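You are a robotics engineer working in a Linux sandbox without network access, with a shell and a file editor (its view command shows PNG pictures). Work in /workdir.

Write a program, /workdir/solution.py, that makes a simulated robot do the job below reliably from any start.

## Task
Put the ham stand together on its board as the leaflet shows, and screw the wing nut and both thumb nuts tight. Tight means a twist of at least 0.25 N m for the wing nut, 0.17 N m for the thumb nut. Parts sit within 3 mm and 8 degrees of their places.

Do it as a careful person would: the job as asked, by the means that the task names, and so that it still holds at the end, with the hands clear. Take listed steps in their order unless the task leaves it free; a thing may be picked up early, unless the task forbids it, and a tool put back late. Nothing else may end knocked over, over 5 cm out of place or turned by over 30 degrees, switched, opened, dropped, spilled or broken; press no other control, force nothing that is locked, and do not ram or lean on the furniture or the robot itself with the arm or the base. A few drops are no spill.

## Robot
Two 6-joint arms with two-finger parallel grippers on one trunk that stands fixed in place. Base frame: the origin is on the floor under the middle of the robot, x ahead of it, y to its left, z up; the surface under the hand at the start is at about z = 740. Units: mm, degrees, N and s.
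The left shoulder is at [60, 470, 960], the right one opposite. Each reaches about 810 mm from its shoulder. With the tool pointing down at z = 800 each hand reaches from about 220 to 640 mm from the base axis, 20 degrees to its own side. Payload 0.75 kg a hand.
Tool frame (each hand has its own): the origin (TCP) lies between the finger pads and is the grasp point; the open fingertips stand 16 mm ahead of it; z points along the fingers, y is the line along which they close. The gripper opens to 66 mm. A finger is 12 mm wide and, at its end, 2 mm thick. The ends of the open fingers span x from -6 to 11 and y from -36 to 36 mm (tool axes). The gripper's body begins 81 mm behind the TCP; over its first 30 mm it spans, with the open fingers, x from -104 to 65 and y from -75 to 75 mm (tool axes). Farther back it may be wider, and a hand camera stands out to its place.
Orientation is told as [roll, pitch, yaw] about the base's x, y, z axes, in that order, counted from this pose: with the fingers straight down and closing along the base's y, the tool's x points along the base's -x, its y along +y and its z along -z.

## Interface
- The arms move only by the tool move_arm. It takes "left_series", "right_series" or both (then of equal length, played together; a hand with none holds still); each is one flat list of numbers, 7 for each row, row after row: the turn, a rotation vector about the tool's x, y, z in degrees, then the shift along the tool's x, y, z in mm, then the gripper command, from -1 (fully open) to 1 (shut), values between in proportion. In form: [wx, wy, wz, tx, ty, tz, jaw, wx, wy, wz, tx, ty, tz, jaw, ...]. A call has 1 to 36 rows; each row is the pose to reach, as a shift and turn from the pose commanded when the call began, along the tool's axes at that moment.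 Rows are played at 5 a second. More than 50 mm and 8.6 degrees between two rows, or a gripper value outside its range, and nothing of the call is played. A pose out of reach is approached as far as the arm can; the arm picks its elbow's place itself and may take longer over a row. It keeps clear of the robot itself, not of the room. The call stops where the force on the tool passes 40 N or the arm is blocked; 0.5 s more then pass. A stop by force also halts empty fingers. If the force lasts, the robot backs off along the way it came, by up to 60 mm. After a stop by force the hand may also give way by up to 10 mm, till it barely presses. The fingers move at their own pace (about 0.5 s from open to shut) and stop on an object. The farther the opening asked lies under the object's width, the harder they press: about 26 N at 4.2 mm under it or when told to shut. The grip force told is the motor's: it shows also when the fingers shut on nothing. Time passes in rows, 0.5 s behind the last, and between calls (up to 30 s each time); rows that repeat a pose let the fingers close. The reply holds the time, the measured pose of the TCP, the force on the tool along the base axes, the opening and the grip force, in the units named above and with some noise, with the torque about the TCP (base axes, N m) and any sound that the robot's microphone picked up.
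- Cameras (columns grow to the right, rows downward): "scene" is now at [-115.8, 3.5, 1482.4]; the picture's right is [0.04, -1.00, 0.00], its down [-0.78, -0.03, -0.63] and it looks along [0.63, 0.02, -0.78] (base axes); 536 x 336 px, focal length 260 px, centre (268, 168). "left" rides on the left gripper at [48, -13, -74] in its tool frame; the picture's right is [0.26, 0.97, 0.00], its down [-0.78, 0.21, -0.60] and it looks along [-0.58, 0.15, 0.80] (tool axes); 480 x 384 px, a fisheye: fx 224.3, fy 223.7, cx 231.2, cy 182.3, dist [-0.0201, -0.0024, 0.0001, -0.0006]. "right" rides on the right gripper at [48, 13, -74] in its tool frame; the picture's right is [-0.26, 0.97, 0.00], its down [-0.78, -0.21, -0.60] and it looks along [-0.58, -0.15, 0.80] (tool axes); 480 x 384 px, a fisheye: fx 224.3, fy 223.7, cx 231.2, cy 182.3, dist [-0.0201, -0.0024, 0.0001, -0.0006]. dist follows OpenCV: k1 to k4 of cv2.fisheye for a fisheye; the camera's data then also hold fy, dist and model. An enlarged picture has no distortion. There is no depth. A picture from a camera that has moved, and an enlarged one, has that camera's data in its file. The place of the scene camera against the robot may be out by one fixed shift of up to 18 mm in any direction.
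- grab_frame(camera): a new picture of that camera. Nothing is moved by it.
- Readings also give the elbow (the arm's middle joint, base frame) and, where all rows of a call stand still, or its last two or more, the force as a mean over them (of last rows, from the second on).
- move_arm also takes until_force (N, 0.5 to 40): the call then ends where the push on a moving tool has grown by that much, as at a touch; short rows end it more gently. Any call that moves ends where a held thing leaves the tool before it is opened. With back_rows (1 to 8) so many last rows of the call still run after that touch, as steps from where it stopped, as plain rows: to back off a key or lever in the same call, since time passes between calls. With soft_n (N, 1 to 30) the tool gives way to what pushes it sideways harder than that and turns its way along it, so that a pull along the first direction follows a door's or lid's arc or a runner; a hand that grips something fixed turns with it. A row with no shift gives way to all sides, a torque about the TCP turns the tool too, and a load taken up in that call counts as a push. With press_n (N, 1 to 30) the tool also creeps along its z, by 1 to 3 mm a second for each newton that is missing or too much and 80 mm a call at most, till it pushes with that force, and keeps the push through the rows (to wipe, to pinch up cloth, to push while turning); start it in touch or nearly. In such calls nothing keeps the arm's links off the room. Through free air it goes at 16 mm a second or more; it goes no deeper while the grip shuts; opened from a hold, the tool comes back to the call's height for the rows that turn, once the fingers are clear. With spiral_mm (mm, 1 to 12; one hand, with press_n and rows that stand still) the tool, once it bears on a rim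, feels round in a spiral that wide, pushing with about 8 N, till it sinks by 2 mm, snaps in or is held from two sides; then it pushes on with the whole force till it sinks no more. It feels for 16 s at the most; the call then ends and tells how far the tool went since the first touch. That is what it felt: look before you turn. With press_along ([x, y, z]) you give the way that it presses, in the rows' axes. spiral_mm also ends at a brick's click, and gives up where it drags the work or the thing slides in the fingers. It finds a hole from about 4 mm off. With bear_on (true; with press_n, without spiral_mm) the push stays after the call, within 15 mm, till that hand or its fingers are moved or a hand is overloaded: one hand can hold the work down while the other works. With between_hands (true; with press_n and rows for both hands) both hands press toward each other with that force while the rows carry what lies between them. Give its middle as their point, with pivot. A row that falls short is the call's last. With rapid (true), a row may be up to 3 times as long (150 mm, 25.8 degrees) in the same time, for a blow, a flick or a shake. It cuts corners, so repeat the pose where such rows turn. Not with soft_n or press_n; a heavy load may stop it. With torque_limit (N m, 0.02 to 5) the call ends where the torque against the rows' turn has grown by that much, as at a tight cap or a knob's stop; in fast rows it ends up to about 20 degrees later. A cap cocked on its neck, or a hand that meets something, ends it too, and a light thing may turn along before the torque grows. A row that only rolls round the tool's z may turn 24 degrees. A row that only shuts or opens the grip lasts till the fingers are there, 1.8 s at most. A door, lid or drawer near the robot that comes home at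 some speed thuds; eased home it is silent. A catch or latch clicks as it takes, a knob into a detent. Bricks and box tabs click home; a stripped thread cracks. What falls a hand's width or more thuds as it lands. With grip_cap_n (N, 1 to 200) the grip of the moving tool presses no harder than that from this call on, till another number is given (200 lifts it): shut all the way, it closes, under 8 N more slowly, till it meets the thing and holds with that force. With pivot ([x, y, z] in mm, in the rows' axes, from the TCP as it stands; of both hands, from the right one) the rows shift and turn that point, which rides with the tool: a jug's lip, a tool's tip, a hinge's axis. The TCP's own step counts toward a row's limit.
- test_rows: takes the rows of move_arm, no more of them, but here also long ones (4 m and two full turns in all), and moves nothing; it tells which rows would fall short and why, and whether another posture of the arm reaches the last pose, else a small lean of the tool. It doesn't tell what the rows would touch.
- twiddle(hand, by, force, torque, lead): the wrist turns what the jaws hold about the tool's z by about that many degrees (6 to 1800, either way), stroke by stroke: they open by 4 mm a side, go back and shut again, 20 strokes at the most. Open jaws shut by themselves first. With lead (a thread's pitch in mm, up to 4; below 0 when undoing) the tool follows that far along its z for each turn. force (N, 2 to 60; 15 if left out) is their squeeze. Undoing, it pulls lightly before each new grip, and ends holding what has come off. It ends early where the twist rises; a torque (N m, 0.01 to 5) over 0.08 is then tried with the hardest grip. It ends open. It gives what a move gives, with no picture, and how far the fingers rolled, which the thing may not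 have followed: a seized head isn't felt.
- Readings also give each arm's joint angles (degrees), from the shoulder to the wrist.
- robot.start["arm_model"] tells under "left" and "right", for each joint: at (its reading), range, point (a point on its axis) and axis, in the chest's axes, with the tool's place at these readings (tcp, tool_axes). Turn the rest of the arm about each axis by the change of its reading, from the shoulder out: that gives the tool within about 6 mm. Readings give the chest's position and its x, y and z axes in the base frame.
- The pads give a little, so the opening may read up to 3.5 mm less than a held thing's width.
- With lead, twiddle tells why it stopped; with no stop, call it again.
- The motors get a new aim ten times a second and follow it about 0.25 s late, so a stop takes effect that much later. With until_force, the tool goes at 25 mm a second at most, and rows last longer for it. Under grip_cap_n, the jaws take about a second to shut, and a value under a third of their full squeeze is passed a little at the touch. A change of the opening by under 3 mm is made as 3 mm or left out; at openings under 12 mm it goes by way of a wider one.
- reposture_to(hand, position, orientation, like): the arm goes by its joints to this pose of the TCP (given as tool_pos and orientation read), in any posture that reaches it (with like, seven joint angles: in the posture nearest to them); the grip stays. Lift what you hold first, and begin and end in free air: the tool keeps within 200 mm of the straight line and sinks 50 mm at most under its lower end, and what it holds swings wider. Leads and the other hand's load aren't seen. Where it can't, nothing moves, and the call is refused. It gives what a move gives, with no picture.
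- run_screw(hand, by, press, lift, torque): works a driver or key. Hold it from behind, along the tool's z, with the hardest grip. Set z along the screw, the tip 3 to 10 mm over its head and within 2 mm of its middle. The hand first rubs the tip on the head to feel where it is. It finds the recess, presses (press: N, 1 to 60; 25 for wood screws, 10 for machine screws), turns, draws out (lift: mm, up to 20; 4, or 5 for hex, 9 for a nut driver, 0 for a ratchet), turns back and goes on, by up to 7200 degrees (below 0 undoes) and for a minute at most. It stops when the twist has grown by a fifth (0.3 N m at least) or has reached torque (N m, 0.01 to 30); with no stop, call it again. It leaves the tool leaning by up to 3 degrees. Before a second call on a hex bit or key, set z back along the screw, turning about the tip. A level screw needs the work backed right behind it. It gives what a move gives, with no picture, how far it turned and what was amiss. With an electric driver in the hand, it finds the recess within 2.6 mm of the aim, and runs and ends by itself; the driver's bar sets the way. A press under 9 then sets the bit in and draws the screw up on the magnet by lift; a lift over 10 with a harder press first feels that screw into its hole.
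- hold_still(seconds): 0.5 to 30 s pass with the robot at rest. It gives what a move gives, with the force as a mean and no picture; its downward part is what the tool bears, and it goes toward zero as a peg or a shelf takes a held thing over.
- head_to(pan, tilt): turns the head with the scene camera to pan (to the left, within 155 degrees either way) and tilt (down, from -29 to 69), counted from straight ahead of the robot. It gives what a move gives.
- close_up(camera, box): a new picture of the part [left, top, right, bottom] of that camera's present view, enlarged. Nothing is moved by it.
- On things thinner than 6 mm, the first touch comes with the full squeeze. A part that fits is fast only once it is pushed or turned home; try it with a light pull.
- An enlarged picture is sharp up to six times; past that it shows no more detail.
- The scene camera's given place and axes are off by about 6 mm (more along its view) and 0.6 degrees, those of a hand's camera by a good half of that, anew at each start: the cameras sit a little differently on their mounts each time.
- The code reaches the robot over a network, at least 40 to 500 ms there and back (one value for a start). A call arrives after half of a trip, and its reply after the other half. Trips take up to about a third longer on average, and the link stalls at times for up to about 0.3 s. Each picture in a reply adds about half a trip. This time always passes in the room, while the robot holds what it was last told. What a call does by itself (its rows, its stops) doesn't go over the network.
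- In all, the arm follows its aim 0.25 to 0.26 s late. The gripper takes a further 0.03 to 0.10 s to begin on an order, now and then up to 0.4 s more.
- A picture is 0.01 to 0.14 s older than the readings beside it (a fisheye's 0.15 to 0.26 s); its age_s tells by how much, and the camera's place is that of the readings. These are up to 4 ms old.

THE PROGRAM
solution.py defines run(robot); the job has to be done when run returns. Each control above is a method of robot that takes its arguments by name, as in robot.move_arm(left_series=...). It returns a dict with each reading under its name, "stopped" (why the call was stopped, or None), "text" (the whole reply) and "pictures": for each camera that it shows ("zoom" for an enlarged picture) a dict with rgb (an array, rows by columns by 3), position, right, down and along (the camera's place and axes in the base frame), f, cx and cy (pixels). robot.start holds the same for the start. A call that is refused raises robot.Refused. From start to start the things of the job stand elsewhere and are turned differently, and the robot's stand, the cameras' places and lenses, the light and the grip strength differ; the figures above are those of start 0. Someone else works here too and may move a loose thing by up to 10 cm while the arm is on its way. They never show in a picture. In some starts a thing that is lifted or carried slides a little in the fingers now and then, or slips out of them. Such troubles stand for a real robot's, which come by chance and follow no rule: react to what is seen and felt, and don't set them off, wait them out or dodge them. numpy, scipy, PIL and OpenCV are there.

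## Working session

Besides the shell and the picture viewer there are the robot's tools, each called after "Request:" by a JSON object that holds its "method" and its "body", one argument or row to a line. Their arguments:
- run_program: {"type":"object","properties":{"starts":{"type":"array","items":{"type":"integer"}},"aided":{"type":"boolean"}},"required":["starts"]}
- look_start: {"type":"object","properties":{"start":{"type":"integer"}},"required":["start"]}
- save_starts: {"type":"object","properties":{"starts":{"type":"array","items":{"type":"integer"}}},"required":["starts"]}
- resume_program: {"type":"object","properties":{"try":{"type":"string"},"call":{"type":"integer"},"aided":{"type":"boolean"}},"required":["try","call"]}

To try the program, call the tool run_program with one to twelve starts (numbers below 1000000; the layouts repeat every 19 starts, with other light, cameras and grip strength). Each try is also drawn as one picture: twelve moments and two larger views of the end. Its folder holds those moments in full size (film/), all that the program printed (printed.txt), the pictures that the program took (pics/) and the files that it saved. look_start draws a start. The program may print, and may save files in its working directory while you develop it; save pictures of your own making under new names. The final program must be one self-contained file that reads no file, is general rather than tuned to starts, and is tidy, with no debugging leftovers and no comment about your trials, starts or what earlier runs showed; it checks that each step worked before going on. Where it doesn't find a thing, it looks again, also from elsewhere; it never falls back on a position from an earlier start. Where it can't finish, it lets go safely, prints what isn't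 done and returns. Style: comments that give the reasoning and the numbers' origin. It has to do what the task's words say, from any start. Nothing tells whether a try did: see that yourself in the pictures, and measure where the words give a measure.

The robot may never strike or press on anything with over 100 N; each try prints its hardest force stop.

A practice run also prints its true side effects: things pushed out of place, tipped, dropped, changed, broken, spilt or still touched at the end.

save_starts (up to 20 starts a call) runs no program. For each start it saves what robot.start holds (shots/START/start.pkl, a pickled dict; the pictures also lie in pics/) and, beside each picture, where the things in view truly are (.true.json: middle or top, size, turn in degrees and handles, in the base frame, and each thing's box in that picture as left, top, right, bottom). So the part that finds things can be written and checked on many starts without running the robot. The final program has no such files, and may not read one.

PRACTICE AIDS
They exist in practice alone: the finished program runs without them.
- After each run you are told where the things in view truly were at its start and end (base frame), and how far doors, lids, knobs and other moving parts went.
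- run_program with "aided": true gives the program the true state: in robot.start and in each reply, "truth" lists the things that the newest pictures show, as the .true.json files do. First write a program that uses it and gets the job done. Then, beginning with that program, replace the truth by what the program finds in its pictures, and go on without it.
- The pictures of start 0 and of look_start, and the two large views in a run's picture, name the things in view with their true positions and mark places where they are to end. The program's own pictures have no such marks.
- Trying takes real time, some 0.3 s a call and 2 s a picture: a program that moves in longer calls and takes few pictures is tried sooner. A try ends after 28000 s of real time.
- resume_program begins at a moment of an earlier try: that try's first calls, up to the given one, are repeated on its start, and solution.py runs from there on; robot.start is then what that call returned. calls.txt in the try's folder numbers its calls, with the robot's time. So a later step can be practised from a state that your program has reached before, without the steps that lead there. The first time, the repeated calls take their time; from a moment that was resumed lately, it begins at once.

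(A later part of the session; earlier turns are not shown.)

```bash
cd /workdir/dev; cat a_geom.py b_shapes.py c_vision.py
```

```text
import collections
import copy
import functools
import itertools

import cv2
import numpy as np
from scipy.sparse.csgraph import dijkstra
from scipy.spatial import ConvexHull
from scipy.spatial.transform import Rotation

DEG = np.pi / 180
UP = np.array([0.0, 0.0, 1.0])
TABLE_Z = 740.0


# ---------------------------------------------------------------------------
# Poses: 4 x 4 matrices, mm and radians
# ---------------------------------------------------------------------------
def pose(p=(0, 0, 0), R=None):
    T = np.eye(4)
    T[:3, 3] = p
    if R is not None:
        T[:3, :3] = R
    return T


def rot(vector):
    return cv2.Rodrigues(np.asarray(vector, float))[0]


def rotvec(R):
    return Rotation.from_matrix(R[:3, :3]).as_rotvec()


def flat(x=0.0, y=0.0, z=0.0, yaw=0.0):
    """The pose of something that stands upright."""
    return pose((x, y, z), rot(UP * yaw))


def inv(T):
    return pose(-T[:3, :3].T @ T[:3, 3], T[:3, :3].T)


def carry(T, points):
    return np.asarray(points, float) @ T[:3, :3].T + T[:3, 3]


def shifted(T, by):
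    return pose(by) @ T


def yaw_of(T):
    return np.arctan2(T[1, 0], T[0, 0])


def tilt_of(T):
    return np.arccos(np.clip(T[2, 2], -1, 1))


def wrap(angle, period=2 * np.pi):
    return (angle + period / 2) % period - period / 2


def norm(v):
    return np.linalg.norm(v, axis=-1)


def adjoint(T):
    """Takes a small motion (shift, turn) in the axes of T to the base frame."""
    A = np.zeros((6, 6))
    A[:3, :3] = A[3:, 3:] = T[:3, :3]
    A[:3, 3:] = np.cross(T[:3, 3], T[:3, :3].T).T
    return A


def spread(xy, z, tilt, yaw):
    """Six standard deviations of a pose, given in mm and degrees."""
    return np.array([xy, xy, z, tilt * DEG, tilt * DEG, yaw * DEG])


# ---------------------------------------------------------------------------
# Shapes: convex solids (they hide and they collide) and the edges a camera sees
# ---------------------------------------------------------------------------
class Shape:
    """Each edge carries a slack: how far, in mm, it may show off its drawn place."""

    def __init__(self):
        self.solids, self.corners = [], []
        self.lines, self.circles, self.mantles = [], [], []

    def solid(self, points, slack=None):
        """The hull of these points; with a slack, its creases are edges too."""
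        points = np.array(points, float)
        hull = ConvexHull(points)
        self.solids.append(np.unique(hull.equations.round(4), axis=0))
        self.corners.append(points[hull.vertices])
        if slack:
            for i, near in enumerate(hull.neighbors):
                for k, j in enumerate(near):
                    if i < j and hull.equations[i, :3] @ hull.equations[j, :3] < 0.98:
                        self.line(*points[np.delete(hull.simplices[i], k)], slack)

    def box(self, xs, ys, zs, slack=None):
        self.solid(list(itertools.product(xs, ys, zs)), slack)

    def line(self, a, b, slack=0.1):
        self.lines.append([*a, *b, slack])

    def rectangle(self, xs, ys, z, slack=0.1):
        for x in xs:
            self.line((x, ys[0], z), (x, ys[1], z), slack)
        for y in ys:
            self.line((xs[0], y, z), (xs[1], y, z), slack)

    def circle(self, x, y, z, r, slack=0.1):
        self.circles.append((x, y, z, r, slack))

    def post(self, x, y, zs, rs, slack=0.15):
        """An upright cylinder or cone; its outline depends on the viewpoint."""
        rs = np.broadcast_to(rs, 2)
        self.solid([(x + r * np.cos(a), y + r * np.sin(a), z)
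                    for z, r in zip(zs, rs) for a in np.arange(12) * np.pi / 6])
        if slack:
            self.mantles.append((x, y, *zs, *rs, slack))

    def edges(self, eye, step):
        """Points on the edges as seen from eye: place, direction, slack."""
        lines = list(self.lines)
        for x, y, z0, z1, r0, r1, slack in self.mantles:
            d = eye - (x, y, z0)
            lean = (r0 + (r1 - r0) * d[2] / (z1 - z0)) / np.hypot(d[0], d[1])
            for side in (-1, 1) if abs(lean) < 0.9 else ():
                a = np.arctan2(d[1], d[0]) + side * np.arccos(lean)
                c, s = np.cos(a), np.sin(a)
                lines.append([x + r0 * c, y + r0 * s, z0, x + r1 * c, y + r1 * s, z1, slack])
        rows = [np.zeros((0, 7))]
        for line in np.array(lines):
            a, d = line[:3], line[3:6] - line[:3]
            n = int(round(norm(d) / (step * max(1.0, 2 * line[6]))))
            if n:
                t = (np.arange(n)[:, None] + 0.5) / n
                rows.append(np.c_[a + t * d, np.tile([*d / norm(d), line[6]], (n, 1))])
        for x, y, z, r, slack in self.circles:
            n = max(8, int(9 * r / step))
            a = np.arange(n) * 2 * np.pi / n
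            c, s, one = np.cos(a), np.sin(a), np.ones(n)
            rows.append(np.c_[x + r * c, y + r * s, z * one, -s, c, 0 * one, slack * one])
        rows = np.vstack(rows)
        return rows[:, :3], rows[:, 3:6], rows[:, 6]

    def hides(self, eye, points, grown):
        """Which lines of sight pass through the solids, each grown by so many mm."""
        hidden = np.zeros(len(points), bool)
        for planes in self.solids:
            start = planes[:, :3] @ eye + planes[:, 3] - grown
            rate = (points - eye) @ planes[:, :3].T
            t = -start / np.where(abs(rate) < 1e-9, 1e-9, rate)
            enter = np.where(rate <= -1e-9, t, 0).max(1)
            leave = np.where(rate > -1e-9, t, 1).min(1)
            hidden |= enter < np.minimum(leave, 1)
        return hidden

    def distance(self, points):
        """A lower bound of each point's distance from the solids."""
        return np.min([(points @ s[:, :3].T + s[:, 3]).max(1) for s in self.solids], axis=0)


# The parts, in mm, as measured in enlarged pictures. Each has its origin in the
# middle of its underside, z up. All holes are 1 to 1.3 mm wider in radius than
# their pins, except those of the nuts; the pins' tips are tapered by 1 to 1.5 mm.
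BOARD_TOP, ROD_TOP = 30.0, 208.0
ROD_X, RING_X, PINS_X, SOCKET_X = -165.0, -10.0, 150.0, -80.0
TRAY_FLOOR = 6.0


def board_shape():
    s = Shape()
    s.box((-219.5, 219.5), (-74.5, 74.5), (2, BOARD_TOP - 0.5), slack=1.0)
    for wall, slack in ((0, 0.1), (2.1, 0.3)):
        s.rectangle((ROD_X - 29.75 + wall, ROD_X + 29.75 - wall), (wall - 24.8, 24.8 - wall), BOARD_TOP + 11, slack)
    for r in (26.1, 31):
        s.circle(RING_X, 0, BOARD_TOP + 6.5, r)
    for x in (PINS_X - 35, PINS_X + 35):
        s.post(x, 0, (BOARD_TOP, BOARD_TOP + 13.7), 3.9)
        s.circle(x, 0, BOARD_TOP + 15.7, 2.45)
    s.post(ROD_X, 0, (BOARD_TOP, ROD_TOP - 3), 3.9)
    s.circle(ROD_X, 0, ROD_TOP, 2.9)
    return s


def cradle_shape():
    s = Shape()
    s.box((-47, 47), (-12.1, 12.1), (0, 10), slack=0.1)
    for k in (-1, 1):
        s.circle(35 * k, 0, 10, 5)
        profile = ((12.1, 9.8), (45.1, 39.5), (47, 36.8), (14, 7.1))
        s.solid([(x, k * y, z) for x in (-22, 22) for y, z in profile], slack=0.15)
    return s


def dish_shape():
    s = Shape()
    s.post(0, 0, (0, 20), (24, 29))
    for z, r, slack in ((20, 29, 0.1), (20, 26.4, 0.1), (0, 24, 0.4)):
        s.circle(0, 0, z, r, slack)
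    return s


def upright_shape():
    s = Shape()
    s.box((-25, 25), (-20, 20), (0, 140), slack=0.15)
    s.circle(0, 0, 140, 5.25)
    for x in (-16, 16):
        s.post(x, 0, (140, 150), 4)
        s.circle(x, 0, 152, 2.5)
    return s


def arm_shape():
    s = Shape()
    s.box((-90, 90), (-20, 20), (0, 20), slack=0.1)
    for x, r in ((-31, 4.6), (-15, 5.1), (1, 4.6)):
        s.circle(x, 0, 20, r)
    s.rectangle((62, 78), (-8, 8), 20, slack=0.3)
    return s


def wing_nut_shape():
    s = Shape()
    s.post(0, 0, (0, 12), 8.5)
    for z, r, slack in ((12, 8.5, 0.1), (12, 4.3, 0.1), (0, 8.5, 0.4)):
        s.circle(0, 0, z, r, slack)
    profile = ((7, 12), (14, 20), (20.5, 16), (20.5, 9), (16, 5), (7, 3))
    for k in (-1, 1):
        s.solid([(k * x, y, z) for y in (-1.6, 1.6) for x, z in profile], slack=0.4)
    return s


def yoke_shape():
    s = Shape()
    s.box((-6, 6), (-6, 6), (0, 18))
    s.box((-7.6, 7.6), (-42, 42), (18, 26), slack=0.4)
    for y in (-36, 36):
        s.post(0, y, (26, 80), 5.5)
        s.circle(0, y, 80, 5.5)
        s.post(0, y, (80, 102), 3)
        s.circle(0, y, 104, 2.05)
    return s


def bar_shape():
    s = Shape()
    s.box((-48, 48), (-10, 10), (0, 12), slack=0.15)
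    for x in (-36, 36):
        s.circle(x, 0, 12, 4.1)
    return s


def thumb_nut_shape():
    s = Shape()
    s.post(0, 0, (0, 12), 12, slack=0.3)
    for z, r, slack in ((12, 12, 0.2), (12, 3.2, 0.1), (0, 12, 0.4)):
        s.circle(0, 0, z, r, slack)
    return s


def tray_shape():
    s = Shape()
    s.box((-119, 119), (-99, 99), (0, TRAY_FLOOR))
    for k in (-1, 1):
        s.box((114 * k, 120 * k), (-100, 100), (0, 12))
        s.box((-120, 120), (94 * k, 100 * k), (0, 12))
    s.rectangle((-118, 118), (-98, 98), 12, slack=1.5)
    return s


class Kind:
    """What a part looks like. period: the turn after which it looks the same.
    tint: its colour at the probes against the table's, see View.tints."""

    def __init__(self, name, shape, period, probes, tint, tint_spread=(0.35, 0.07, 0.09)):
        self.name, self.shape, self.period = name, shape, period * DEG
        self.probes, self.tint, self.tint_spread = np.array(probes, float), tint, tint_spread
        corners = np.vstack(shape.corners)
        self.radius, self.height = norm(corners[:, :2]).max(), corners[:, 2].max()


def ring_of(r, z):
    return [(r * np.cos(a), r * np.sin(a), z) for a in np.arange(6) * np.pi / 3]


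METAL = (0.45, 0.09, 0.1)   # bare metal mirrors its surroundings, so its tint varies more
TRAY = Kind("tray", tray_shape(), 180, list(itertools.product((-105, 0, 105), (-85, 85), [6])), (0.1, -0.29, -0.2))
BOARD = Kind("board", board_shape(), 360, list(itertools.product((-205, -80, 70, 205), (-60, 60), [BOARD_TOP])),
             (-0.22, 0.15, 0.16))
CRADLE = Kind("cradle", cradle_shape(), 180, [(-20, 0, 10), (0, 0, 10), (20, 0, 10), (0, 30, 26), (0, -30, 26)],
              (-0.5, -0.08, -0.24), METAL)
DISH = Kind("dish", dish_shape(), 0, ring_of(15, 20), (-0.66, 0.41, 0.08))
UPRIGHT = Kind("upright", upright_shape(), 180, [(0, 0, z) for z in (20, 50, 80, 110)], (-1.2, 0.14, 0.05))
ARM = Kind("arm", arm_shape(), 360, list(itertools.product((-75, -20, 45), (-12, 12), [20])), (-0.34, 0.16, 0.19))
WING_NUT = Kind("wing nut", wing_nut_shape(), 180, ring_of(6.4, 12), (-0.2, -0.18, -0.25), METAL)
YOKE = Kind("yoke", yoke_shape(), 180, list(itertools.product([0], (-36, 36), (40, 65))), (-0.19, -0.18, -0.14), METAL)
BAR = Kind("clamp bar", bar_shape(), 180, [(x, 0, 12) for x in (-24, -8, 8, 24)], (-0.85, -0.16, -0.32))
THUMB_NUT = Kind("thumb nut", thumb_nut_shape(), 0, ring_of(7.5, 12), (-0.88, 0.15, 0.92), (0.55, 0.12, 0.3))
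HOLDER = flat(-75, 25, 8)   # where the yoke's foot stands on its tray


# ---------------------------------------------------------------------------
# Belief: one Gaussian over small corrections to all poses (a Kalman filter).
# Cameras, arms and parts are all off by more than the holes allow; what counts
# is their relative pose, which the shared covariance keeps exact.
# ---------------------------------------------------------------------------
class Belief:
    def __init__(self):
        self.cov = np.zeros((0, 0))
        self.members = []

    def enrol(self, member, sigma):
        first = len(self.cov)
        self.cov = np.pad(self.cov, (0, len(sigma)))
        member.belief, member.at = self, np.arange(first, len(self.cov))
        self.cov[member.at, member.at] = np.square(sigma)
        self.members.append(member)

    def save(self):
        return [m.value for m in self.members], self.cov.copy()

    def restore(self, saved, change=None):
        self.cov = saved[1].copy()
        for member, value in zip(self.members, saved[0]):
            member.value = value
            if change is not None:
                member.nudge(change[member.at])

    def fade(self, at, keep, sigma):
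        """These states keep only a share of what was known and gain fresh doubt."""
        scale = np.ones(len(self.cov))
        scale[at] = keep
        self.cov *= np.outer(scale, scale)
        self.cov[at, at] += np.square(sigma)

    def measure(self, rows, misses, sigma):
        """A linear measurement: rows @ correction should equal misses."""
        gain = self.cov @ rows.T @ np.linalg.inv(rows @ self.cov @ rows.T + np.diag(np.square(sigma)))
        self.restore(self.save(), gain @ misses)
        self.cov = self.cov - gain @ rows @ self.cov


class Frame:
    """A pose in the belief, given in its parent's axes (no parent: the base)."""
    veil = -0.25    # if it has a shape, that hides just what it covers

    def __init__(self, belief, value, sigma, parent=None):
        self.value, self.parent = value, parent
        belief.enrol(self, sigma)

    def nudge(self, d):
        self.value = self.value @ pose(d[:3], rot(d[3:]))

    @property
    def T(self):
        return self.parent.T @ self.value if self.parent else self.value

    def jacobian(self):
        """The frame's small motion in the base frame for each state."""
        J = self.parent.jacobian() if self.parent else np.zeros((6, len(self.belief.cov)))
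        J[:, self.at] += adjoint(self.T)
        return J

    def loosen(self, sigma, about=None):
        """Add doubt along the frame's own axes, or those of a pose in its parent."""
        A = np.eye(6) if about is None else adjoint(inv(self.value) @ about)
        self.belief.cov[np.ix_(self.at, self.at)] += A * np.square(sigma) @ A.T

    def doubt(self, other, point):
        """The largest standard deviation of a point of this frame against another frame."""
        J = np.c_[np.eye(3), np.cross(point, np.eye(3))] @ (self.jacobian() - other.jacobian())
        return np.sqrt(max(0.0, np.linalg.eigvalsh(J @ self.belief.cov @ J.T)[-1]))

    def put(self, T, sigma, parent=None):
        """Forget the old pose: the frame is about at T in this parent."""
        self.value, self.parent = T, parent
        self.belief.fade(self.at, 0.0, sigma)

    def turn(self, yaw):
        """Turn the frame's own axes about z."""
        self.value = self.value @ flat(yaw=yaw)
        A = np.eye(len(self.belief.cov))
        A[np.ix_(self.at, self.at)] = adjoint(flat(yaw=-yaw))
        self.belief.cov = A @ self.belief.cov @ A.T

    def ride(self, parent):
        """Stay where it is, but go with another parent from now on."""
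        T, J = self.T, self.jacobian()
        self.value, self.parent = (inv(parent.T) @ T if parent else T), parent
        A = np.eye(len(self.belief.cov))
        A[self.at] = adjoint(inv(T)) @ (J - parent.jacobian() if parent else J)
        self.belief.cov = A @ self.belief.cov @ A.T


# ---------------------------------------------------------------------------
# Pictures, and fitting the shapes' edges to them
# ---------------------------------------------------------------------------
BINS = 8            # edge directions told apart in the coarse search
HALF_EDGE = 0.035   # brightness step per pixel, relative, that counts as half an edge


def camera_pose(picture):
    R = np.c_[picture["right"], picture["down"], picture["along"]]
    return pose(picture["position"], Rotation.from_matrix(R).as_matrix())


class View:
    """A picture with its lens and the Frame of the camera that took it."""

    def __init__(self, picture, camera):
        self.camera = camera
        self.f = np.array([picture["f"], picture.get("fy", picture["f"])])
        self.centre = np.array([picture["cx"], picture["cy"]]) - 0.5
        self.fisheye = picture["dist"] if picture.get("model") == "fisheye" else None
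        self.rgb = cv2.GaussianBlur(picture["rgb"].astype(np.float32), (0, 0), 0.8)
        self.size = np.array(self.rgb.shape[1::-1])
        self.responses = {}

    def pixels(self, points):
        """Points in the camera's axes to columns and rows."""
        xy, z = points[..., :2], points[..., 2:]
        if self.fisheye is None:
            return self.centre + self.f * xy / np.maximum(z, 1.0)
        r = norm(xy)[..., None] + 1e-9
        angle = np.minimum(np.arctan2(r, z), 1.5)
        bent = angle * (1 + sum(k * angle ** (2 * i + 2) for i, k in enumerate(self.fisheye)))
        return self.centre + self.f * bent * xy / r

    def project(self, points):
        return self.pixels(carry(inv(self.camera.T), points))

    def contains(self, uv, margin=4):
        inside = ((uv > margin) & (uv < self.size - 1 - margin)).all(-1)
        if self.fisheye is not None:    # the lens's circle ends at about one radian
            inside &= norm((uv - self.centre) / self.f) < 0.98
        return inside

    def colour(self, uv):
        grid = uv.reshape(len(uv), -1, 2).astype(np.float32)
        found = cv2.remap(self.rgb, grid, None, cv2.INTER_LINEAR, borderMode=cv2.BORDER_REPLICATE)
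        return found.reshape(*uv.shape[:-1], 3)

    def response(self, reach):
        """For each direction, how well an edge shows within reach pixels, 0 to 1."""
        if 0 not in self.responses:
            gx, gy = (cv2.Sobel(self.rgb, cv2.CV_32F, *d, scale=1 / 8) for d in ((1, 0), (0, 1)))
            xx, yy, xy = (cv2.blur((a * b).sum(2), (3, 3)) for a, b in ((gx, gx), (gy, gy), (gx, gy)))
            step = np.sqrt(np.hypot(xx - yy, 2 * xy)) / (self.rgb.mean(2) + 25)
            angle = 0.5 * np.arctan2(2 * xy, xx - yy)
            self.responses[0] = np.array([
                step ** 2 / (step ** 2 + (1.5 * HALF_EDGE) ** 2) * np.cos(angle - np.float32(b * np.pi / BINS)) ** 8
                for b in range(BINS)])
        if reach not in self.responses:
            disc = cv2.getStructuringElement(cv2.MORPH_ELLIPSE, (2 * reach + 1,) * 2)
            self.responses[reach] = np.array([
                cv2.blur(cv2.dilate(r, disc), (reach | 1,) * 2) for r in self.responses[0]])
        return self.responses[reach]

    def score(self, uv, normals, reach):
        """The edge response under points (..., n, 2), for each point."""
        bins = np.round(np.arctan2(normals[:, 1], normals[:, 0]) * BINS / np.pi).astype(int) % BINS
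        u, v = np.moveaxis(np.clip(np.round(uv), 0, self.size - 1).astype(int), -1, 0)
        return self.response(reach)[bins, v, u]

    def crossings(self, uv, normals, reach):
        """Edges met along each normal: their offsets and their strengths, 0 to 1."""
        t = np.arange(-reach - 2, reach + 3)
        along = normals[:, None, ::-1] * (1, -1)
        line = uv[:, None] + t[:, None] * normals[:, None]
        profile = sum(self.colour(line + s * along) for s in (-1.5, 0, 1.5)) / 3
        slope = norm(profile[:, 2:] - profile[:, :-2]) / 2
        a, b, c = slope[:, :-2], slope[:, 1:-1], slope[:, 2:]
        peak = (b > a) & (b >= c)
        offset = t[2:-2] + np.where(peak, 0.5 * (a - c) / np.minimum(a - 2 * b + c, -1e-6), 0)
        step = b / (profile[:, 2:-2].mean(2) + 25)
        return offset, peak * step ** 3 / (step ** 3 + HALF_EDGE ** 3)


class Sighting:
    """The edge points of one thing that one view should show."""

    def __init__(self, view, thing, blockers):
        self.view, self.thing = view, thing
        eye = view.camera.T[:3, 3]
        own_eye = carry(inv(thing.T), eye)
        per_mm = view.f[0] / norm(own_eye - np.vstack(thing.shape.corners).mean(0))
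        points, tangents, slack = thing.shape.edges(own_eye, max(0.7, 6 / per_mm))
        shown = np.flatnonzero(view.contains(view.project(carry(thing.T, points))))
        for other in blockers:
            to_other = inv(other.T)
            grown = -0.25 if other is thing else other.veil
            shown = shown[~other.shape.hides(carry(to_other, eye), carry(to_other @ thing.T, points[shown]), grown)]
        self.points, self.tangents = points[shown], tangents[shown]
        self.noise = np.hypot(0.4, slack[shown] * per_mm)
        self.support = 0.0

    def linearise(self):
        """Pixels, edge normals, and how the pixels go with the states."""
        T, camera = self.thing.T, self.view.camera.T
        world = carry(T, self.points)
        seen = carry(inv(camera), world)
        self.uv = self.view.pixels(seen)
        by_shift = np.stack([(self.view.pixels(seen + 0.01 * axis) - self.uv) / 0.01 for axis in camera[:3, :3]], 2)
        along = np.einsum("nij,nj->ni", by_shift, self.tangents @ T[:3, :3].T)
        self.normals = along[:, ::-1] * (1, -1) / (norm(along)[:, None] + 1e-9)
        self.by_twist = np.concatenate([by_shift, np.cross(world[:, None], by_shift)], 2)
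        self.twist = self.thing.jacobian() - self.view.camera.jacobian()


def search_edges(belief, sightings, beam=12):
    """Coarse to fine, try corrections along the belief's most doubtful directions.

    Returns the best correction and how many pixels it may still be off."""
    scale = np.sqrt(abs(np.diag(belief.cov))) + 1e-6
    values, vectors = np.linalg.eigh(belief.cov / np.outer(scale, scale))
    root = scale[:, None] * vectors * np.sqrt(np.maximum(values, 0))
    some = [slice(None, None, max(1, len(s.uv) // 120)) for s in sightings]
    flows = [s.by_twist[k] @ (s.twist @ root) for s, k in zip(sightings, some)]
    stack = np.concatenate(flows).reshape(-1, len(root))
    _, size, modes = np.linalg.svd(stack, full_matrices=False)
    size = size[:5] / np.sqrt(len(stack) / 2)       # pixels per standard deviation
    count = max(1, int((size > 1.0).sum()))
    size, modes = size[:count], modes[:count]
    flows = [(f @ modes.T).astype(np.float32) for f in flows]

    def axes(reach, limit):
        steps = [np.arange(-n, n + 1) for n in np.minimum(np.round(3.3 * size / (1.5 * reach)), limit)]
        return [s * 1.5 * reach / px for s, px in zip(steps, size)]

    reach = 2
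    while np.prod([len(a) for a in axes(reach, 99)]) > 8000:
        reach *= 2
    tried = np.array(list(itertools.product(*axes(reach, 99))), np.float32)
    while True:
        total = sum(s.view.score(s.uv[k] + np.tensordot(tried, f, (1, 2)), s.normals[k], reach).sum(1)
                    for s, k, f in zip(sightings, some, flows))
        merit = total / (len(stack) / 2) - 0.003 * (tried ** 2).sum(1)
        tried = tried[np.argsort(-merit)[:beam]]
        if reach == 1:
            return root @ modes.T @ tried[0]
        reach //= 2
        around = np.array(list(itertools.product(*axes(reach, 1))), np.float32)
        tried = np.unique((tried[:, None] + around).reshape(-1, count).round(4), axis=0)


def fit_edges(belief, views, things, blockers):
    """Update the belief from the views. Returns the sightings, each with its
    support: the share of its edge points at which the picture shows an edge."""
    def sight():
        found = [Sighting(v, t, blockers) for v in views for t in things]
        found = [s for s in found if len(s.points) >= 8]
        for s in found:
            s.linearise()
        return found

    prior, sightings = belief.save(), sight()
    if not sightings:
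        return []
    change = search_edges(belief, sightings)
    eye, posterior = np.eye(len(change)), prior[1]
    for k, blur in enumerate((4, 3, 2.2, 1.6, 1.2, 0.9, 0.6, 0.5, 0.5)):
        belief.restore(prior, change)
        if k in (0, 4):
            sightings = sight()
        information, pull = 0 * eye, 0 * change
        for s in sightings:
            s.linearise()
            width = np.hypot(s.noise, blur)[:, None]
            offset, strength = s.view.crossings(s.uv, s.normals, int(min(14, 3 * width.max())))
            match = strength * np.exp(-0.5 * (offset / width) ** 2)
            total = match.sum(1) + 1e-9
            miss = (match * offset).sum(1) / total
            # Neighbouring points share their errors, so many count no more than 40.
            weight = total / (total + 0.3) / width[:, 0] ** 2 * min(1.0, 40 / len(miss))
            rows = np.einsum("ni,nij->nj", s.normals, s.by_twist)
            information += s.twist.T @ (rows.T * weight) @ rows @ s.twist
            pull += s.twist.T @ (rows.T @ (weight * miss))
            s.matched = np.minimum(1.0, 1.5 * match.max(1))
            s.support = s.matched.mean()
        posterior = np.linalg.solve(eye + prior[1] @ information, prior[1])
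        change = posterior @ (pull + information @ change)
    belief.restore(prior, change)
    belief.cov = (posterior + posterior.T) / 2
    return sightings
```

```bash
cd /workdir/dev; cat d_table.py e_hand.py
```

```text
# ---------------------------------------------------------------------------
# The things on the table, and finding them
# ---------------------------------------------------------------------------
TABLE_AREA = (190, 700), (-660, 700)    # x and y: what the two hands can reach of it


class Thing(Frame):
    def __init__(self, belief, kind):
        super().__init__(belief, flat(), np.zeros(6))
        self.kind, self.shape, self.name = kind, kind.shape, kind.name
        self.found = False

    @property
    def middle(self):
        return carry(self.T, UP * min(self.kind.height, 60) / 2)


class Body:
    """Something that only hides or is in the way."""

    def __init__(self, T, shape, veil=0.0):
        self.T, self.shape, self.veil = T, shape, veil


def stitch(whole, tiles):
    """One large picture from enlarged ones, each brought to the exposure of the whole view."""
    def mapping(p, f, cx, cy):
        k = f / p["f"]
        return np.array([[k, 0, cx - 0.5 - k * (p["cx"] - 0.5)], [0, k, cy - 0.5 - k * (p["cy"] - 0.5)]])

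    f = min(p["f"] for p in tiles)
    first = np.min([-np.array([p["cx"], p["cy"]]) * f / p["f"] for p in tiles], axis=0)
    last = np.max([(p["rgb"].shape[1::-1] - np.array([p["cx"], p["cy"]])) * f / p["f"] for p in tiles], axis=0)
    size = (last - first).astype(int)
    rgb = np.zeros((size[1], size[0], 3), np.float32)
    for p in tiles:
        same = cv2.warpAffine(whole["rgb"], mapping(whole, p["f"], p["cx"], p["cy"]), p["rgb"].shape[1::-1],
                              borderMode=cv2.BORDER_REPLICATE)
        matched = (p["rgb"] * same.mean((0, 1)) / p["rgb"].mean((0, 1))).astype(np.float32)
        cv2.warpAffine(matched, mapping(p, f, *-first), tuple(size), rgb, cv2.INTER_LINEAR, cv2.BORDER_TRANSPARENT)
    return dict(tiles[0], rgb=rgb, f=f, cx=-first[0], cy=-first[1])


def table_grid(step):
    (x0, x1), (y0, y1) = TABLE_AREA
    x, y = np.mgrid[x0:x1:step, y0:y1:step]
    return np.dstack([x, y, np.full(x.shape, TABLE_Z)])


class Table:
    def __init__(self, belief):
        self.belief = belief
        self.board, *self.trays = (Thing(belief, kind) for kind in (BOARD, TRAY, TRAY))
        self.upright, self.arm, self.dish, self.cradle, self.yoke, self.bar, self.wing_nut, *self.nuts = (
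            Thing(belief, kind)
            for kind in (UPRIGHT, ARM, DISH, CRADLE, YOKE, BAR, WING_NUT, THUMB_NUT, THUMB_NUT))
        # Large things first: what they cover and hide is then known for the small ones.
        self.bare, self.clutter, self.edge = None, [], TABLE_AREA[0][0]
        self.things = [m for m in belief.members if isinstance(m, Thing)]

    @property
    def known(self):
        return [t for t in self.things if t.found]

    def ground(self, points):
        """The height of what there is to stand on at these places."""
        z = np.full(len(points), TABLE_Z)
        for thing, half, top in [(t, (116, 96), TRAY_FLOOR) for t in self.trays] + [(self.board, (220, 75), BOARD_TOP)]:
            if thing.found:
                z[(abs(carry(inv(thing.T), points)[:, :2]) < half).all(1)] = TABLE_Z + top
        return z

    def tints(self, view):
        """Brightness, redness and yellowness of each pixel against the table's, as
        logarithms. Light and colour cast cancel out of them."""
        points = table_grid(12).reshape(-1, 3)
        uv = view.project(points[self.ground(points) == TABLE_Z])
        samples = view.colour(uv[view.contains(uv)]) + 5
        wood = samples[samples[:, 0] / samples[:, 2] > 1.4]     # the trays and the floor are greyer
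        wood = wood if len(wood) > 20 else samples
        ratio = np.log((view.rgb + 5) / np.median(wood[wood[:, 0] >= np.median(wood[:, 0]) * 0.7], axis=0))
        return np.dstack([ratio.mean(2), ratio[..., 0] - ratio[..., 1], ratio[..., 1] - ratio[..., 2]])

    @staticmethod
    def covered(view, things):
        """The pixels that these things cover."""
        mask = np.zeros(view.size[::-1], np.uint8)
        for thing in things:
            for corners in thing.shape.corners:
                uv = view.project(carry(thing.T, corners))
                cv2.fillConvexPoly(mask, cv2.convexHull(np.clip(uv, -2000, 4000).round().astype(np.int32)), 1)
        return mask > 0

    def beside_rim(self, points, within):
        near = np.zeros(len(points), bool)
        for tray in self.trays:
            if tray.found:
                near |= abs((abs(carry(inv(tray.T), points)[:, :2]) - (117, 97)).max(1)) < within
        return near

    def candidates(self, view, thing, likeness, step, count=6):
        """Poses at which both the colour and the outline of the thing show."""
        kind, eye = thing.kind, view.camera.T[:3, 3]
        places = table_grid(step).reshape(-1, 3)
        places[:, 2] = self.ground(places) + (HOLDER[2, 3] - TRAY_FLOOR) * (kind is YOKE)
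        uv = view.project(places + UP * kind.probes[:, 2].mean())
        keep = view.contains(uv)
        if kind in (TRAY, BOARD):
            keep &= places[:, 2] == TABLE_Z
        if kind.radius < 25:    # a small thing is all edges: plain places can be left out
            keep &= sample(cv2.blur(view.response(0).max(0), (15, 15)), uv) > 0.12
        for other in self.known:
            keep &= other.shape.distance(carry(inv(other.T), places + 7 * UP)) > 0
        places = places[keep]
        stances = [(flat(yaw=yaw), places) for yaw in np.arange(0, kind.period + 1e-6, step / kind.radius)]
        if kind.radius < 25:    # and it may lean on a tray's rim
            leaning = places[self.beside_rim(places, kind.radius + 3)]
            stances += [(flat(yaw=yaw) @ pose(3 * UP, rot((0, 25 * DEG, 0))), leaning) for yaw in np.arange(24) * 15 * DEG]
        results = []
        for turn, places in stances:
            colour = sample(likeness, view.project(places[:, None] + carry(turn, kind.probes))).mean(1)
            likely = np.flatnonzero(colour > 0.25)
            bands = places[likely, 1] // 250    # within a band the same edges face the camera
            for band in np.unique(bands):
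                some = likely[bands == band]
                own_eye = carry(inv(turn), eye - places[some].mean(0))
                points, tangents, _ = kind.shape.edges(own_eye, kind.radius / 8)
                shown = ~kind.shape.hides(own_eye, points, -0.25)
                points, tangents = carry(turn, points[shown]), tangents[shown] @ turn[:3, :3].T
                typical = places[some].mean(0) + points
                along = view.project(typical + tangents) - view.project(typical)
                reach = int(np.clip(0.6 * step * np.median(norm(along)), 1, 10))
                outline = view.score(view.project(places[some, None] + points), along[:, ::-1] * (1, -1), reach)
                merit = outline.mean(1) * (1 + colour[some])
                results += [(merit[k], shifted(turn, places[some[k]])) for k in np.argsort(-merit)[:12]]
        chosen, ends = [], kind.radius * np.array([(1, 0, 0), (0, 0, 1)])
        for _, T in sorted(results, key=lambda r: -r[0]):
            if len(chosen) < count and all(norm(carry(T, ends) - carry(U, ends)).max() > 2.5 * step for U in chosen):
                chosen.append(T)
        return chosen

    def suppose(self, view, thing, T, step):
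        """Let the thing be where the view shows the pose T, give or take a step."""
        askew = thing.kind.radius < 50 and self.beside_rim(T[None, :3, 3], thing.kind.radius + 3)[0]
        turn = step / thing.kind.radius / DEG * bool(thing.kind.period)
        thing.put(T, spread(40, 1.5, 5, turn) if askew else spread(40, 0.4, 0.2, turn))
        across = np.linalg.svd([T[:3, 3] - view.camera.T[:3, 3]])[2][1:]
        twist = thing.jacobian() - view.camera.jacobian()
        self.belief.measure(np.c_[across, np.cross(T[:3, 3], across)] @ twist, np.zeros(2), [0.7 * step] * 2)

    def find(self, view, thing, tints, blockers=()):
        """Search the whole view for a thing; True if it shows there."""
        thing.found, kind = False, thing.kind
        others = self.known + list(blockers)
        likeness = np.exp(-0.5 * (((tints - kind.tint) / kind.tint_spread) ** 2).sum(2)).astype(np.float32)
        standing = [t for t in others if t not in self.trays and t is not self.board]
        likeness[self.covered(view, standing)] = 0.25
        step = np.clip(kind.radius / 10, 2.5, 12.0)
        before, best = self.belief.save(), (0.0, None)
        for T in self.candidates(view, thing, likeness, step):
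            self.suppose(view, thing, T, step)
            for seen in fit_edges(self.belief, [view], [thing], others + [thing]):
                colour = sample(likeness, view.project(carry(thing.T, kind.probes))).mean()
                shown = len(seen.points) / len(Sighting(view, thing, [thing]).points)
                quality = seen.support * min(1.0, 0.6 + 0.8 * colour) * min(1.0, 0.6 + 0.6 * shown)
                best = max(best, (quality, self.belief.save()), key=lambda b: b[0])
            self.belief.restore(before)
        note("find", thing.name, round(best[0], 2), level=2)  # DEV
        if best[0] > 0.55:
            self.belief.restore(best[1])
            thing.found = True
        return thing.found

    def map_ground(self, view, tints):
        """Where the table is bare, where its near edge is, and what else stands on it."""
        grid = table_grid(5)
        uv = view.project(grid)
        light, red, yellow = np.moveaxis(sample(cv2.blur(tints, (3, 3)), uv), -1, 0)
        wood = (light > -0.55) & (abs(red) < 0.08) & (abs(yellow) < 0.12) & view.contains(uv)
        self.bare = cv2.distanceTransform(np.pad(wood, 1).astype(np.uint8), cv2.DIST_L2, 5)[1:-1, 1:-1] * 5
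        middle = abs(grid[0, :, 1]) < 150
        self.edge = grid[int(np.median((wood & (light > -0.3))[:, middle].argmax(0))), 0, 0] + 2
        # Pale things behind the work rise from where they meet the table: behind the board
        # the leaflet (265 high), beside it the wash basket (80 high, and its load).
        pale = (yellow < -0.13) & (light > -0.9) & ~sample(self.covered(view, self.known), uv)
        pale = cv2.morphologyEx(pale.astype(np.uint8), cv2.MORPH_OPEN, np.ones((5, 5), np.uint8)) > 0
        pale &= np.cumsum(wood, axis=0) > 8     # with table before it, unlike the floor beside
        wall = Shape()
        for first in range(0, grid.shape[1], 8):
            rows = np.flatnonzero(pale[:, first:first + 8].any(1))
            if len(rows):
                x, y, _ = grid[rows[0], first]
                height = 270 if abs(y + 20 - self.board.T[1, 3]) < 290 else 100
                wall.box((x - 4, x + 150), (y - 25, y + 60), (TABLE_Z, TABLE_Z + height))
        self.clutter = [Body(np.eye(4), wall)] if wall.solids else []

    def free_places(self, room):
        """Places on the bare table, a tray's floor or the board with so much level room about them."""
        places = table_grid(5)[::3, ::3].reshape(-1, 3)
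        places[:, 2] = self.ground(places)
        on_table = (places[:, 2] == TABLE_Z) & (self.bare[::3, ::3].ravel() > room)
        on_tray = (places[:, 2] == TABLE_Z + TRAY_FLOOR) & ~self.beside_rim(places, room + 3)
        on_board = (abs(carry(inv(self.board.T), places)[:, :2]) < (220 - room, 75 - room)).all(1)
        return places[on_table | on_tray | on_board]

    def is_level(self, points):
        """Whether the ground under all these points is of one height, off the rims and the edge."""
        return np.ptp(self.ground(points)) == 0 and not self.beside_rim(points, 8).any() and points[:, 0].min() > self.edge + 10


def sample(image, uv):
    u, v = np.moveaxis(np.clip(np.round(uv), 0, np.array(image.shape[1::-1]) - 1).astype(int), -1, 0)
    return image[v, u]


# ---------------------------------------------------------------------------
# The arms. Link lengths and limits are those of robot.start["arm_model"].
# ---------------------------------------------------------------------------
AXES = np.array([(0, 0, 1), (0, 1, 0), (0, 1, 0), (1, 0, 0), (0, 1, 0), (1, 0, 0)], float)
LINKS = np.array([(0, 0, 0), (0, 0, 0), (59.55, 0, 300), (200, 0, 0), (100, 0, 0), (104.7, 0, 0)])
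FLANGE_TO_TCP = pose((95.05, 0, 0), rot((0, 90 * DEG, 0)))
UPPER_ARM, FOREARM, WRIST_TO_TCP = norm(LINKS[2]), 300.0, 199.75
# Kept off the stops, off the stretched elbow (-79) and off the straight wrist (0).
LOWEST, HIGHEST = np.radians([(-120, -95, -62, -150, 12, -170), (120, 64, 82, 150, 120, 170)])
DOWN = np.diag([-1.0, 1.0, -1.0])   # the tool's axes at orientation [0, 0, 0]
FULL_OPENING, FINGERTIP = 66.0, 15.6
PAD_X = 3.5     # the middle of the fingertips lies so far off the tool's z axis
# Measured by moving each joint to and fro: it stops short of its aim by FRICTION
# and hangs beyond it by SAG.
FRICTION = np.radians([0.28, 0.58, 0.38, 0.13, 0.1, 0.27])
SAG = np.radians([0.0, 0.35, 0.1, 0.0, 0.1, 0.0])
WIND_BACK = np.radians([0.6, 0.8, 0.7, 0.8, 0.8, 1.2])     # enough to take up each joint's slack
JOINT_PACE = np.radians([3.5, 3.5, 3.5, 6, 6, 7])          # in one row of a free move


def chain(shoulder, q):
    """The frames of the six links, then the tool's."""
    frames = [pose(shoulder)]
    for axis, link, angle in zip(AXES, LINKS, q):
        frames.append(frames[-1] @ pose(link, rot(axis * angle)))
    return frames[1:] + [frames[-1] @ FLANGE_TO_TCP]


def joint_angles(shoulder, T):
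    """The joint angles for a tool pose, elbow up. Out of reach gives the stretched arm."""
    wrist = T[:3, 3] - WRIST_TO_TCP * T[:3, 2] - shoulder
    d, offset = norm(wrist), np.arctan2(LINKS[2, 0], LINKS[2, 2])
    at_shoulder = np.arccos(np.clip((UPPER_ARM ** 2 + d ** 2 - FOREARM ** 2) / (2 * UPPER_ARM * d), -1, 1))
    at_elbow = np.arccos(np.clip((UPPER_ARM ** 2 + FOREARM ** 2 - d ** 2) / (2 * UPPER_ARM * FOREARM), -1, 1))
    q0 = np.arctan2(wrist[1], wrist[0])
    q1 = np.pi / 2 - np.arctan2(wrist[2], norm(wrist[:2])) - at_shoulder - offset
    q2 = np.pi / 2 + offset - at_elbow
    M = (rot(UP * q0) @ rot((0, q1 + q2, 0))).T @ T[:3, :3] @ FLANGE_TO_TCP[:3, :3].T
    return np.array([q0, q1, q2, np.arctan2(M[1, 0], -M[2, 0]), np.arccos(np.clip(M[0, 0], -1, 1)),
                     np.arctan2(M[0, 1], M[0, 2])])


def joint_margin(q):
    return min((q - LOWEST).min(), (HIGHEST - q).min())


def joint_line(start, goal, fineness=1):
    n = int(fineness * (abs(goal - start) / JOINT_PACE).max()) + 1
    return [start + (goal - start) * (k + 1) / n for k in range(n)]


def between(A, B, share):
    return pose(A[:3, 3] + share * (B[:3, 3] - A[:3, 3]), A[:3, :3] @ rot(share * rotvec(inv(A) @ B)))


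def gap(A, B):
    """Distance in mm and angle in degrees between two poses."""
    return norm(A[:3, 3] - B[:3, 3]), norm(rotvec(inv(A) @ B)) / DEG


def finger_corners(opening, side, depths):
    """A finger is a wedge; these slopes were fitted to its outline in the hand's camera."""
    return [(x, side * (opening / 2 + y), FINGERTIP - d)
            for d in depths for x in (-1.3 - 0.34 * d, 9.0 + 0.185 * d) for y in (0.088 * d - 0.06, 1.21 + 0.467 * d)]


def fingertips_shape(opening):
    s = Shape()
    for side in (-1, 1):
        corners = finger_corners(opening, side, (0, 24))
        s.solid(corners)
        for a, b in ((0, 2), (2, 3), (0, 4), (3, 7)):   # the edges of its outline
            s.line(corners[a], corners[b], 0.15)
    return s


# The gripper's body as boxes in the tool's axes: rail, hand camera, bracket, motor.
GRIPPER_BOXES = (((-34, 34), (-75, 75), (-120, -81)), ((34, 62), (-26, 26), (-125, -62)),
                 ((-104, -34), (-28, 28), (-150, -81)), ((-30, 30), (-30, 30), (-200, -120)))


def gripper_shape(opening):
    s = Shape()
    for side in (-1, 1):
        s.solid(finger_corners(opening, side, (0, 55)))
        s.box((-18, 18), side * (opening / 2 + np.array([0, 28])), (-81, FINGERTIP - 55))
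    for box in GRIPPER_BOXES[:1] + GRIPPER_BOXES[2:]:
        s.box(*box)
    return s


class Trouble(Exception):
    """A step didn't work out; it may on another try."""


class Stopped(Trouble):
    """A move ended early: the arm met something, or lost what it held."""


class Hand:
    """An arm as a frame of the belief. Its states are the errors of its joint readings:
    a fixed offset, a give under its own weight, and a rest that changes as it moves."""
    OFFSET = np.radians([0.7, 0.9, 0.9, 2.0, 2.0, 3.5])
    GIVE = np.radians([0.4, 0.4])
    REST = np.radians([0.1, 0.1, 0.12, 0.25, 0.25, 0.3])

    def __init__(self, robot, belief, side):
        self.robot, self.side, self.sign = robot, side, 1 if side == "left" else -1
        start = robot.start
        self.shoulder = np.add(start["chest position"], start["arm_model"][side]["point"][1])
        self.value, self.q, self.known_pose = np.zeros(14), None, (None, None)
        belief.enrol(self, np.r_[self.OFFSET, self.GIVE, self.REST])
        self.read(start)
        self.aim, self.way = self.reading, np.zeros(6)
        self.opening, self.held, self.transfer = FULL_OPENING, None, None
        self.mount = inv(self.reading) @ camera_pose(start["pictures"][side])
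        self.camera = Frame(belief, self.mount, spread(2.5, 3.4, 0.35, 0.35), parent=self)
        self.fingers = Frame(belief, np.eye(4), np.zeros(6), parent=self)
        self.lens = View(start["pictures"][side], self.camera)

    def nudge(self, d):
        self.value = self.value + d

    def error_basis(self, q):
        """How the joints' errors follow from the states; the give goes with each lever."""
        fore = np.cos(q[1] + q[2])
        levers = np.zeros((6, 2))
        levers[1, 0], levers[2, 1] = 0.6 * fore + 0.8 * np.sin(q[1] + 0.2), fore
        return np.c_[np.eye(6), levers, np.eye(6)]

    @property
    def true_q(self):
        return self.q + self.error_basis(self.q) @ self.value

    @property
    def T(self):
        key = (self.q.tobytes(), self.value.tobytes())
        if key != self.known_pose[0]:
            self.known_pose = key, chain(self.shoulder, self.true_q)[-1]
        return self.known_pose[1]

    def jacobian(self):
        frames = chain(self.shoulder, self.true_q)
        turns = np.array([F[:3, :3] @ axis for F, axis in zip(frames, AXES)])
        twists = np.c_[np.cross([F[:3, 3] for F in frames[:6]], turns), turns].T
        J = np.zeros((6, len(self.belief.cov)))
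        J[:, self.at] = twists @ self.error_basis(self.q)
        return J

    def joints_for(self, T):
        """What the joints will read when the tool truly is at T."""
        q = joint_angles(self.shoulder, T)
        return q - self.error_basis(q) @ self.value

    def read(self, reply):
        turn = Rotation.from_euler("xyz", reply[self.side + "_orientation"], degrees=True).as_matrix()
        self.width = reply[self.side + "_grip_width"]
        self.take_reading(pose(reply[self.side + "_tool_pos"], turn @ DOWN))

    def take_reading(self, T):
        q = joint_angles(self.shoulder, T)
        if self.q is not None:      # the rest is new after a move of some 30 degrees
            keep = np.exp(-(abs(q - self.q) + 0.3 * abs(q - self.q).max()) / (30 * DEG))
            self.belief.fade(self.at[8:], keep, self.REST * np.sqrt(1 - keep ** 2))
            self.value = np.r_[self.value[:8], self.value[8:] * keep]
        self.reading, self.q = T, q

    def bodies(self):
        """What of this arm may hide things from a camera."""
        frames, forearm = chain(self.shoulder, self.true_q), Shape()
        forearm.box((-30, 320), (-32, 32), (-32, 32))
        return [Body(self.T, gripper_shape(self.width), 1.5), Body(frames[2], forearm, 5.0)]

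    # --- Motion. The robot doesn't tell its aim, so it is tracked here. ---
    def aims_along(self, path):
        """Aims that lead each joint by its friction, in the way that it moves."""
        aims, last = [], self.q
        for q in path:
            moving = abs(q - last) > 0.1 * DEG
            self.way, last = np.where(moving, np.sign(q - last), self.way), np.where(moving, q, last)
            aims.append(chain(self.shoulder, q + self.way * FRICTION - SAG)[-1])
        return aims

    def rows_through(self, aims, pace):
        """Fill in rows so that none is longer than pace mm or pace / 5 degrees."""
        rows, last = [], self.aim
        for aim in aims:
            mm, degrees = gap(last, aim)
            n = int(max(mm / pace, degrees / min(8.0, 1 + pace / 5))) + 1
            rows += [between(last, aim, (k + 1) / n) for k in range(n)]
            last = aim
        return rows

    @property
    def jaw(self):
        return 1 - 2 * self.opening / FULL_OPENING

    def series(self, rows):
        steps = [inv(self.aim) @ row for row in rows]
        return [float(x) for D in steps for x in (*rotvec(D) / DEG, *D[:3, 3], self.jaw)]

    def account(self, reply, aim):
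        """Take in the reply to a move toward this aim; a stop puts the aim where the tool is."""
        self.read(reply)
        self.aim = self.reading if reply["stopped"] else aim
        if reply["stopped"]:
            self.way = np.zeros(6)

    def anchor(self, share=1.0):
        """At rest in free air the aim leads the reading by the friction: let the tracked aim
        agree with that. Whatever a move fell short by is thus made up for in the next."""
        self.aim = between(self.aim, chain(self.shoulder, self.q + self.way * FRICTION - SAG)[-1], share)

    def play(self, aims, pace=30.0, **options):
        return play_together({self: aims}, pace, **options)

    def grip(self, opening):
        self.opening = float(np.clip(opening, 0, FULL_OPENING))
        self.play([self.aim] * 2)

    def relax(self):
        """Aim at where the tool is, with no lead: it then pushes on nothing and stays put."""
        self.way = np.zeros(6)
        self.play(self.aims_along([self.q]))

    def roll(self, degrees, pace=23.0, **options):
        """Turn the last joint alone, pace degrees in a row. Returns the reply."""
        turns = np.linspace(0, degrees, int(abs(degrees) / pace) + 2)[1:]
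        series = [float(x) for turn in (*turns, degrees) for x in (0, 0, turn, 0, 0, 0, self.jaw)]
        reply = self.robot.move_arm(**{self.side + "_series": series}, **options)
        self.account(reply, self.aim @ flat(yaw=degrees * DEG))
        note("roll", round(degrees), "q5", self.q[5] / DEG, "z", self.T[2, 3], "F", reply[self.side + "_ft_force"], "M", reply[self.side + "_wrist_torque"], "w", self.width, level=2)  # DEV
        return reply

    def follow(self, way):
        """Go through these true joint angles, halting at each so as not to cut the corner."""
        path = [q for a, b in zip(way, way[1:]) for q in joint_line(a, b) + [b]]
        self.play(self.aims_along([q - self.error_basis(q) @ self.value for q in path + path[-1:]]), 48.0)
        self.anchor()

    def line(self, start, goal, step):
        n = int(max(gap(start, goal)[0] / step, gap(start, goal)[1] / 5)) + 1
        return [self.joints_for(between(start, goal, (k + 1) / n)) for k in range(n)]

    def glide(self, goal, pace=15.0, start=None, **options):
        """Move the tool along a straight line."""
        path = self.line(self.T if start is None else start, goal, 0.9 * pace)
        return self.play(self.aims_along(path), pace, **options)

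    def sink(self, depth, pace, **options):
        """Lower the aim straight down. No joint is led anew, so none jumps sideways."""
        return self.play([shifted(self.aim, UP * -depth)], pace, **options)

    def lift(self, height):
        self.glide(shifted(self.T, UP * height), 8.0)
        self.anchor()

    def arrive(self, goal, rise=0.0, tolerance=0.6, tries=4):
        """Come down to a pose exactly, from rise mm above it.

        Friction leaves a plain move some millimetres off, but the same approach repeats to
        half a millimetre if every joint comes from the same side. So the joints are wound
        back, the approach is rehearsed, and what it missed by is added to the next."""
        top, target = shifted(goal, UP * rise), self.joints_for(goal)
        way = np.where(self.joints_for(shifted(goal, UP * -1)) >= target, 1.0, -1.0)
        for _ in range(tries):
            over = self.joints_for(top)
            path = self.line(self.T, top, 12)[:-1] if gap(self.T, top)[0] > 12 else []
            path += [over - way * WIND_BACK * share for share in (1, 1, 0.67, 0.33, 0)]
            aims = self.aims_along(path + (self.line(top, goal, 6) if rise else []))
            self.play(aims + aims[-1:], 20.0)
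            miss = self.miss(goal)
            self.anchor(1.0 if miss > 2 else 0.5)   # half of a small miss is mere scatter
            note("arrive", self.side, (self.T[:3, 3] - goal[:3, 3]).round(1), round(gap(self.T, goal)[1], 2), level=2)  # DEV
            if miss < tolerance:
                break
        return miss

    def miss(self, goal):
        """How far the fingertips, or the underside of what they hold, are off their place."""
        point = self.held.value[:3, 3] if self.held else UP * FINGERTIP
        return norm((carry(self.T, point) - carry(goal, point)) * (1, 1, 0.6)) + 0.2 * gap(self.T, goal)[1]


def play_together(aims, pace, **options):
    """Play the hands' aims, in as many calls as it takes. Returns the last reply."""
    rows = {hand: hand.rows_through(poses, pace) for hand, poses in aims.items()}
    count = max(map(len, rows.values()))
    rows = {hand: r + r[-1:] * (count - len(r)) for hand, r in rows.items()}
    done = 0
    while done < count:
        n = 1   # a call has 36 rows at most, and its turns must stay under a half turn
        while n < min(36, count - done) and all(gap(h.aim, r[done + n])[1] < 165 for h, r in rows.items()):
            n += 1
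        series = {hand.side + "_series": hand.series(r[done:done + n]) for hand, r in rows.items()}
        reply = next(iter(aims)).robot.move_arm(**series, **options)
        done += n
        for hand, r in rows.items():
            hand.account(reply, r[done - 1])
        if reply["stopped"]:
            raise Stopped(reply["stopped"])
    return reply
```

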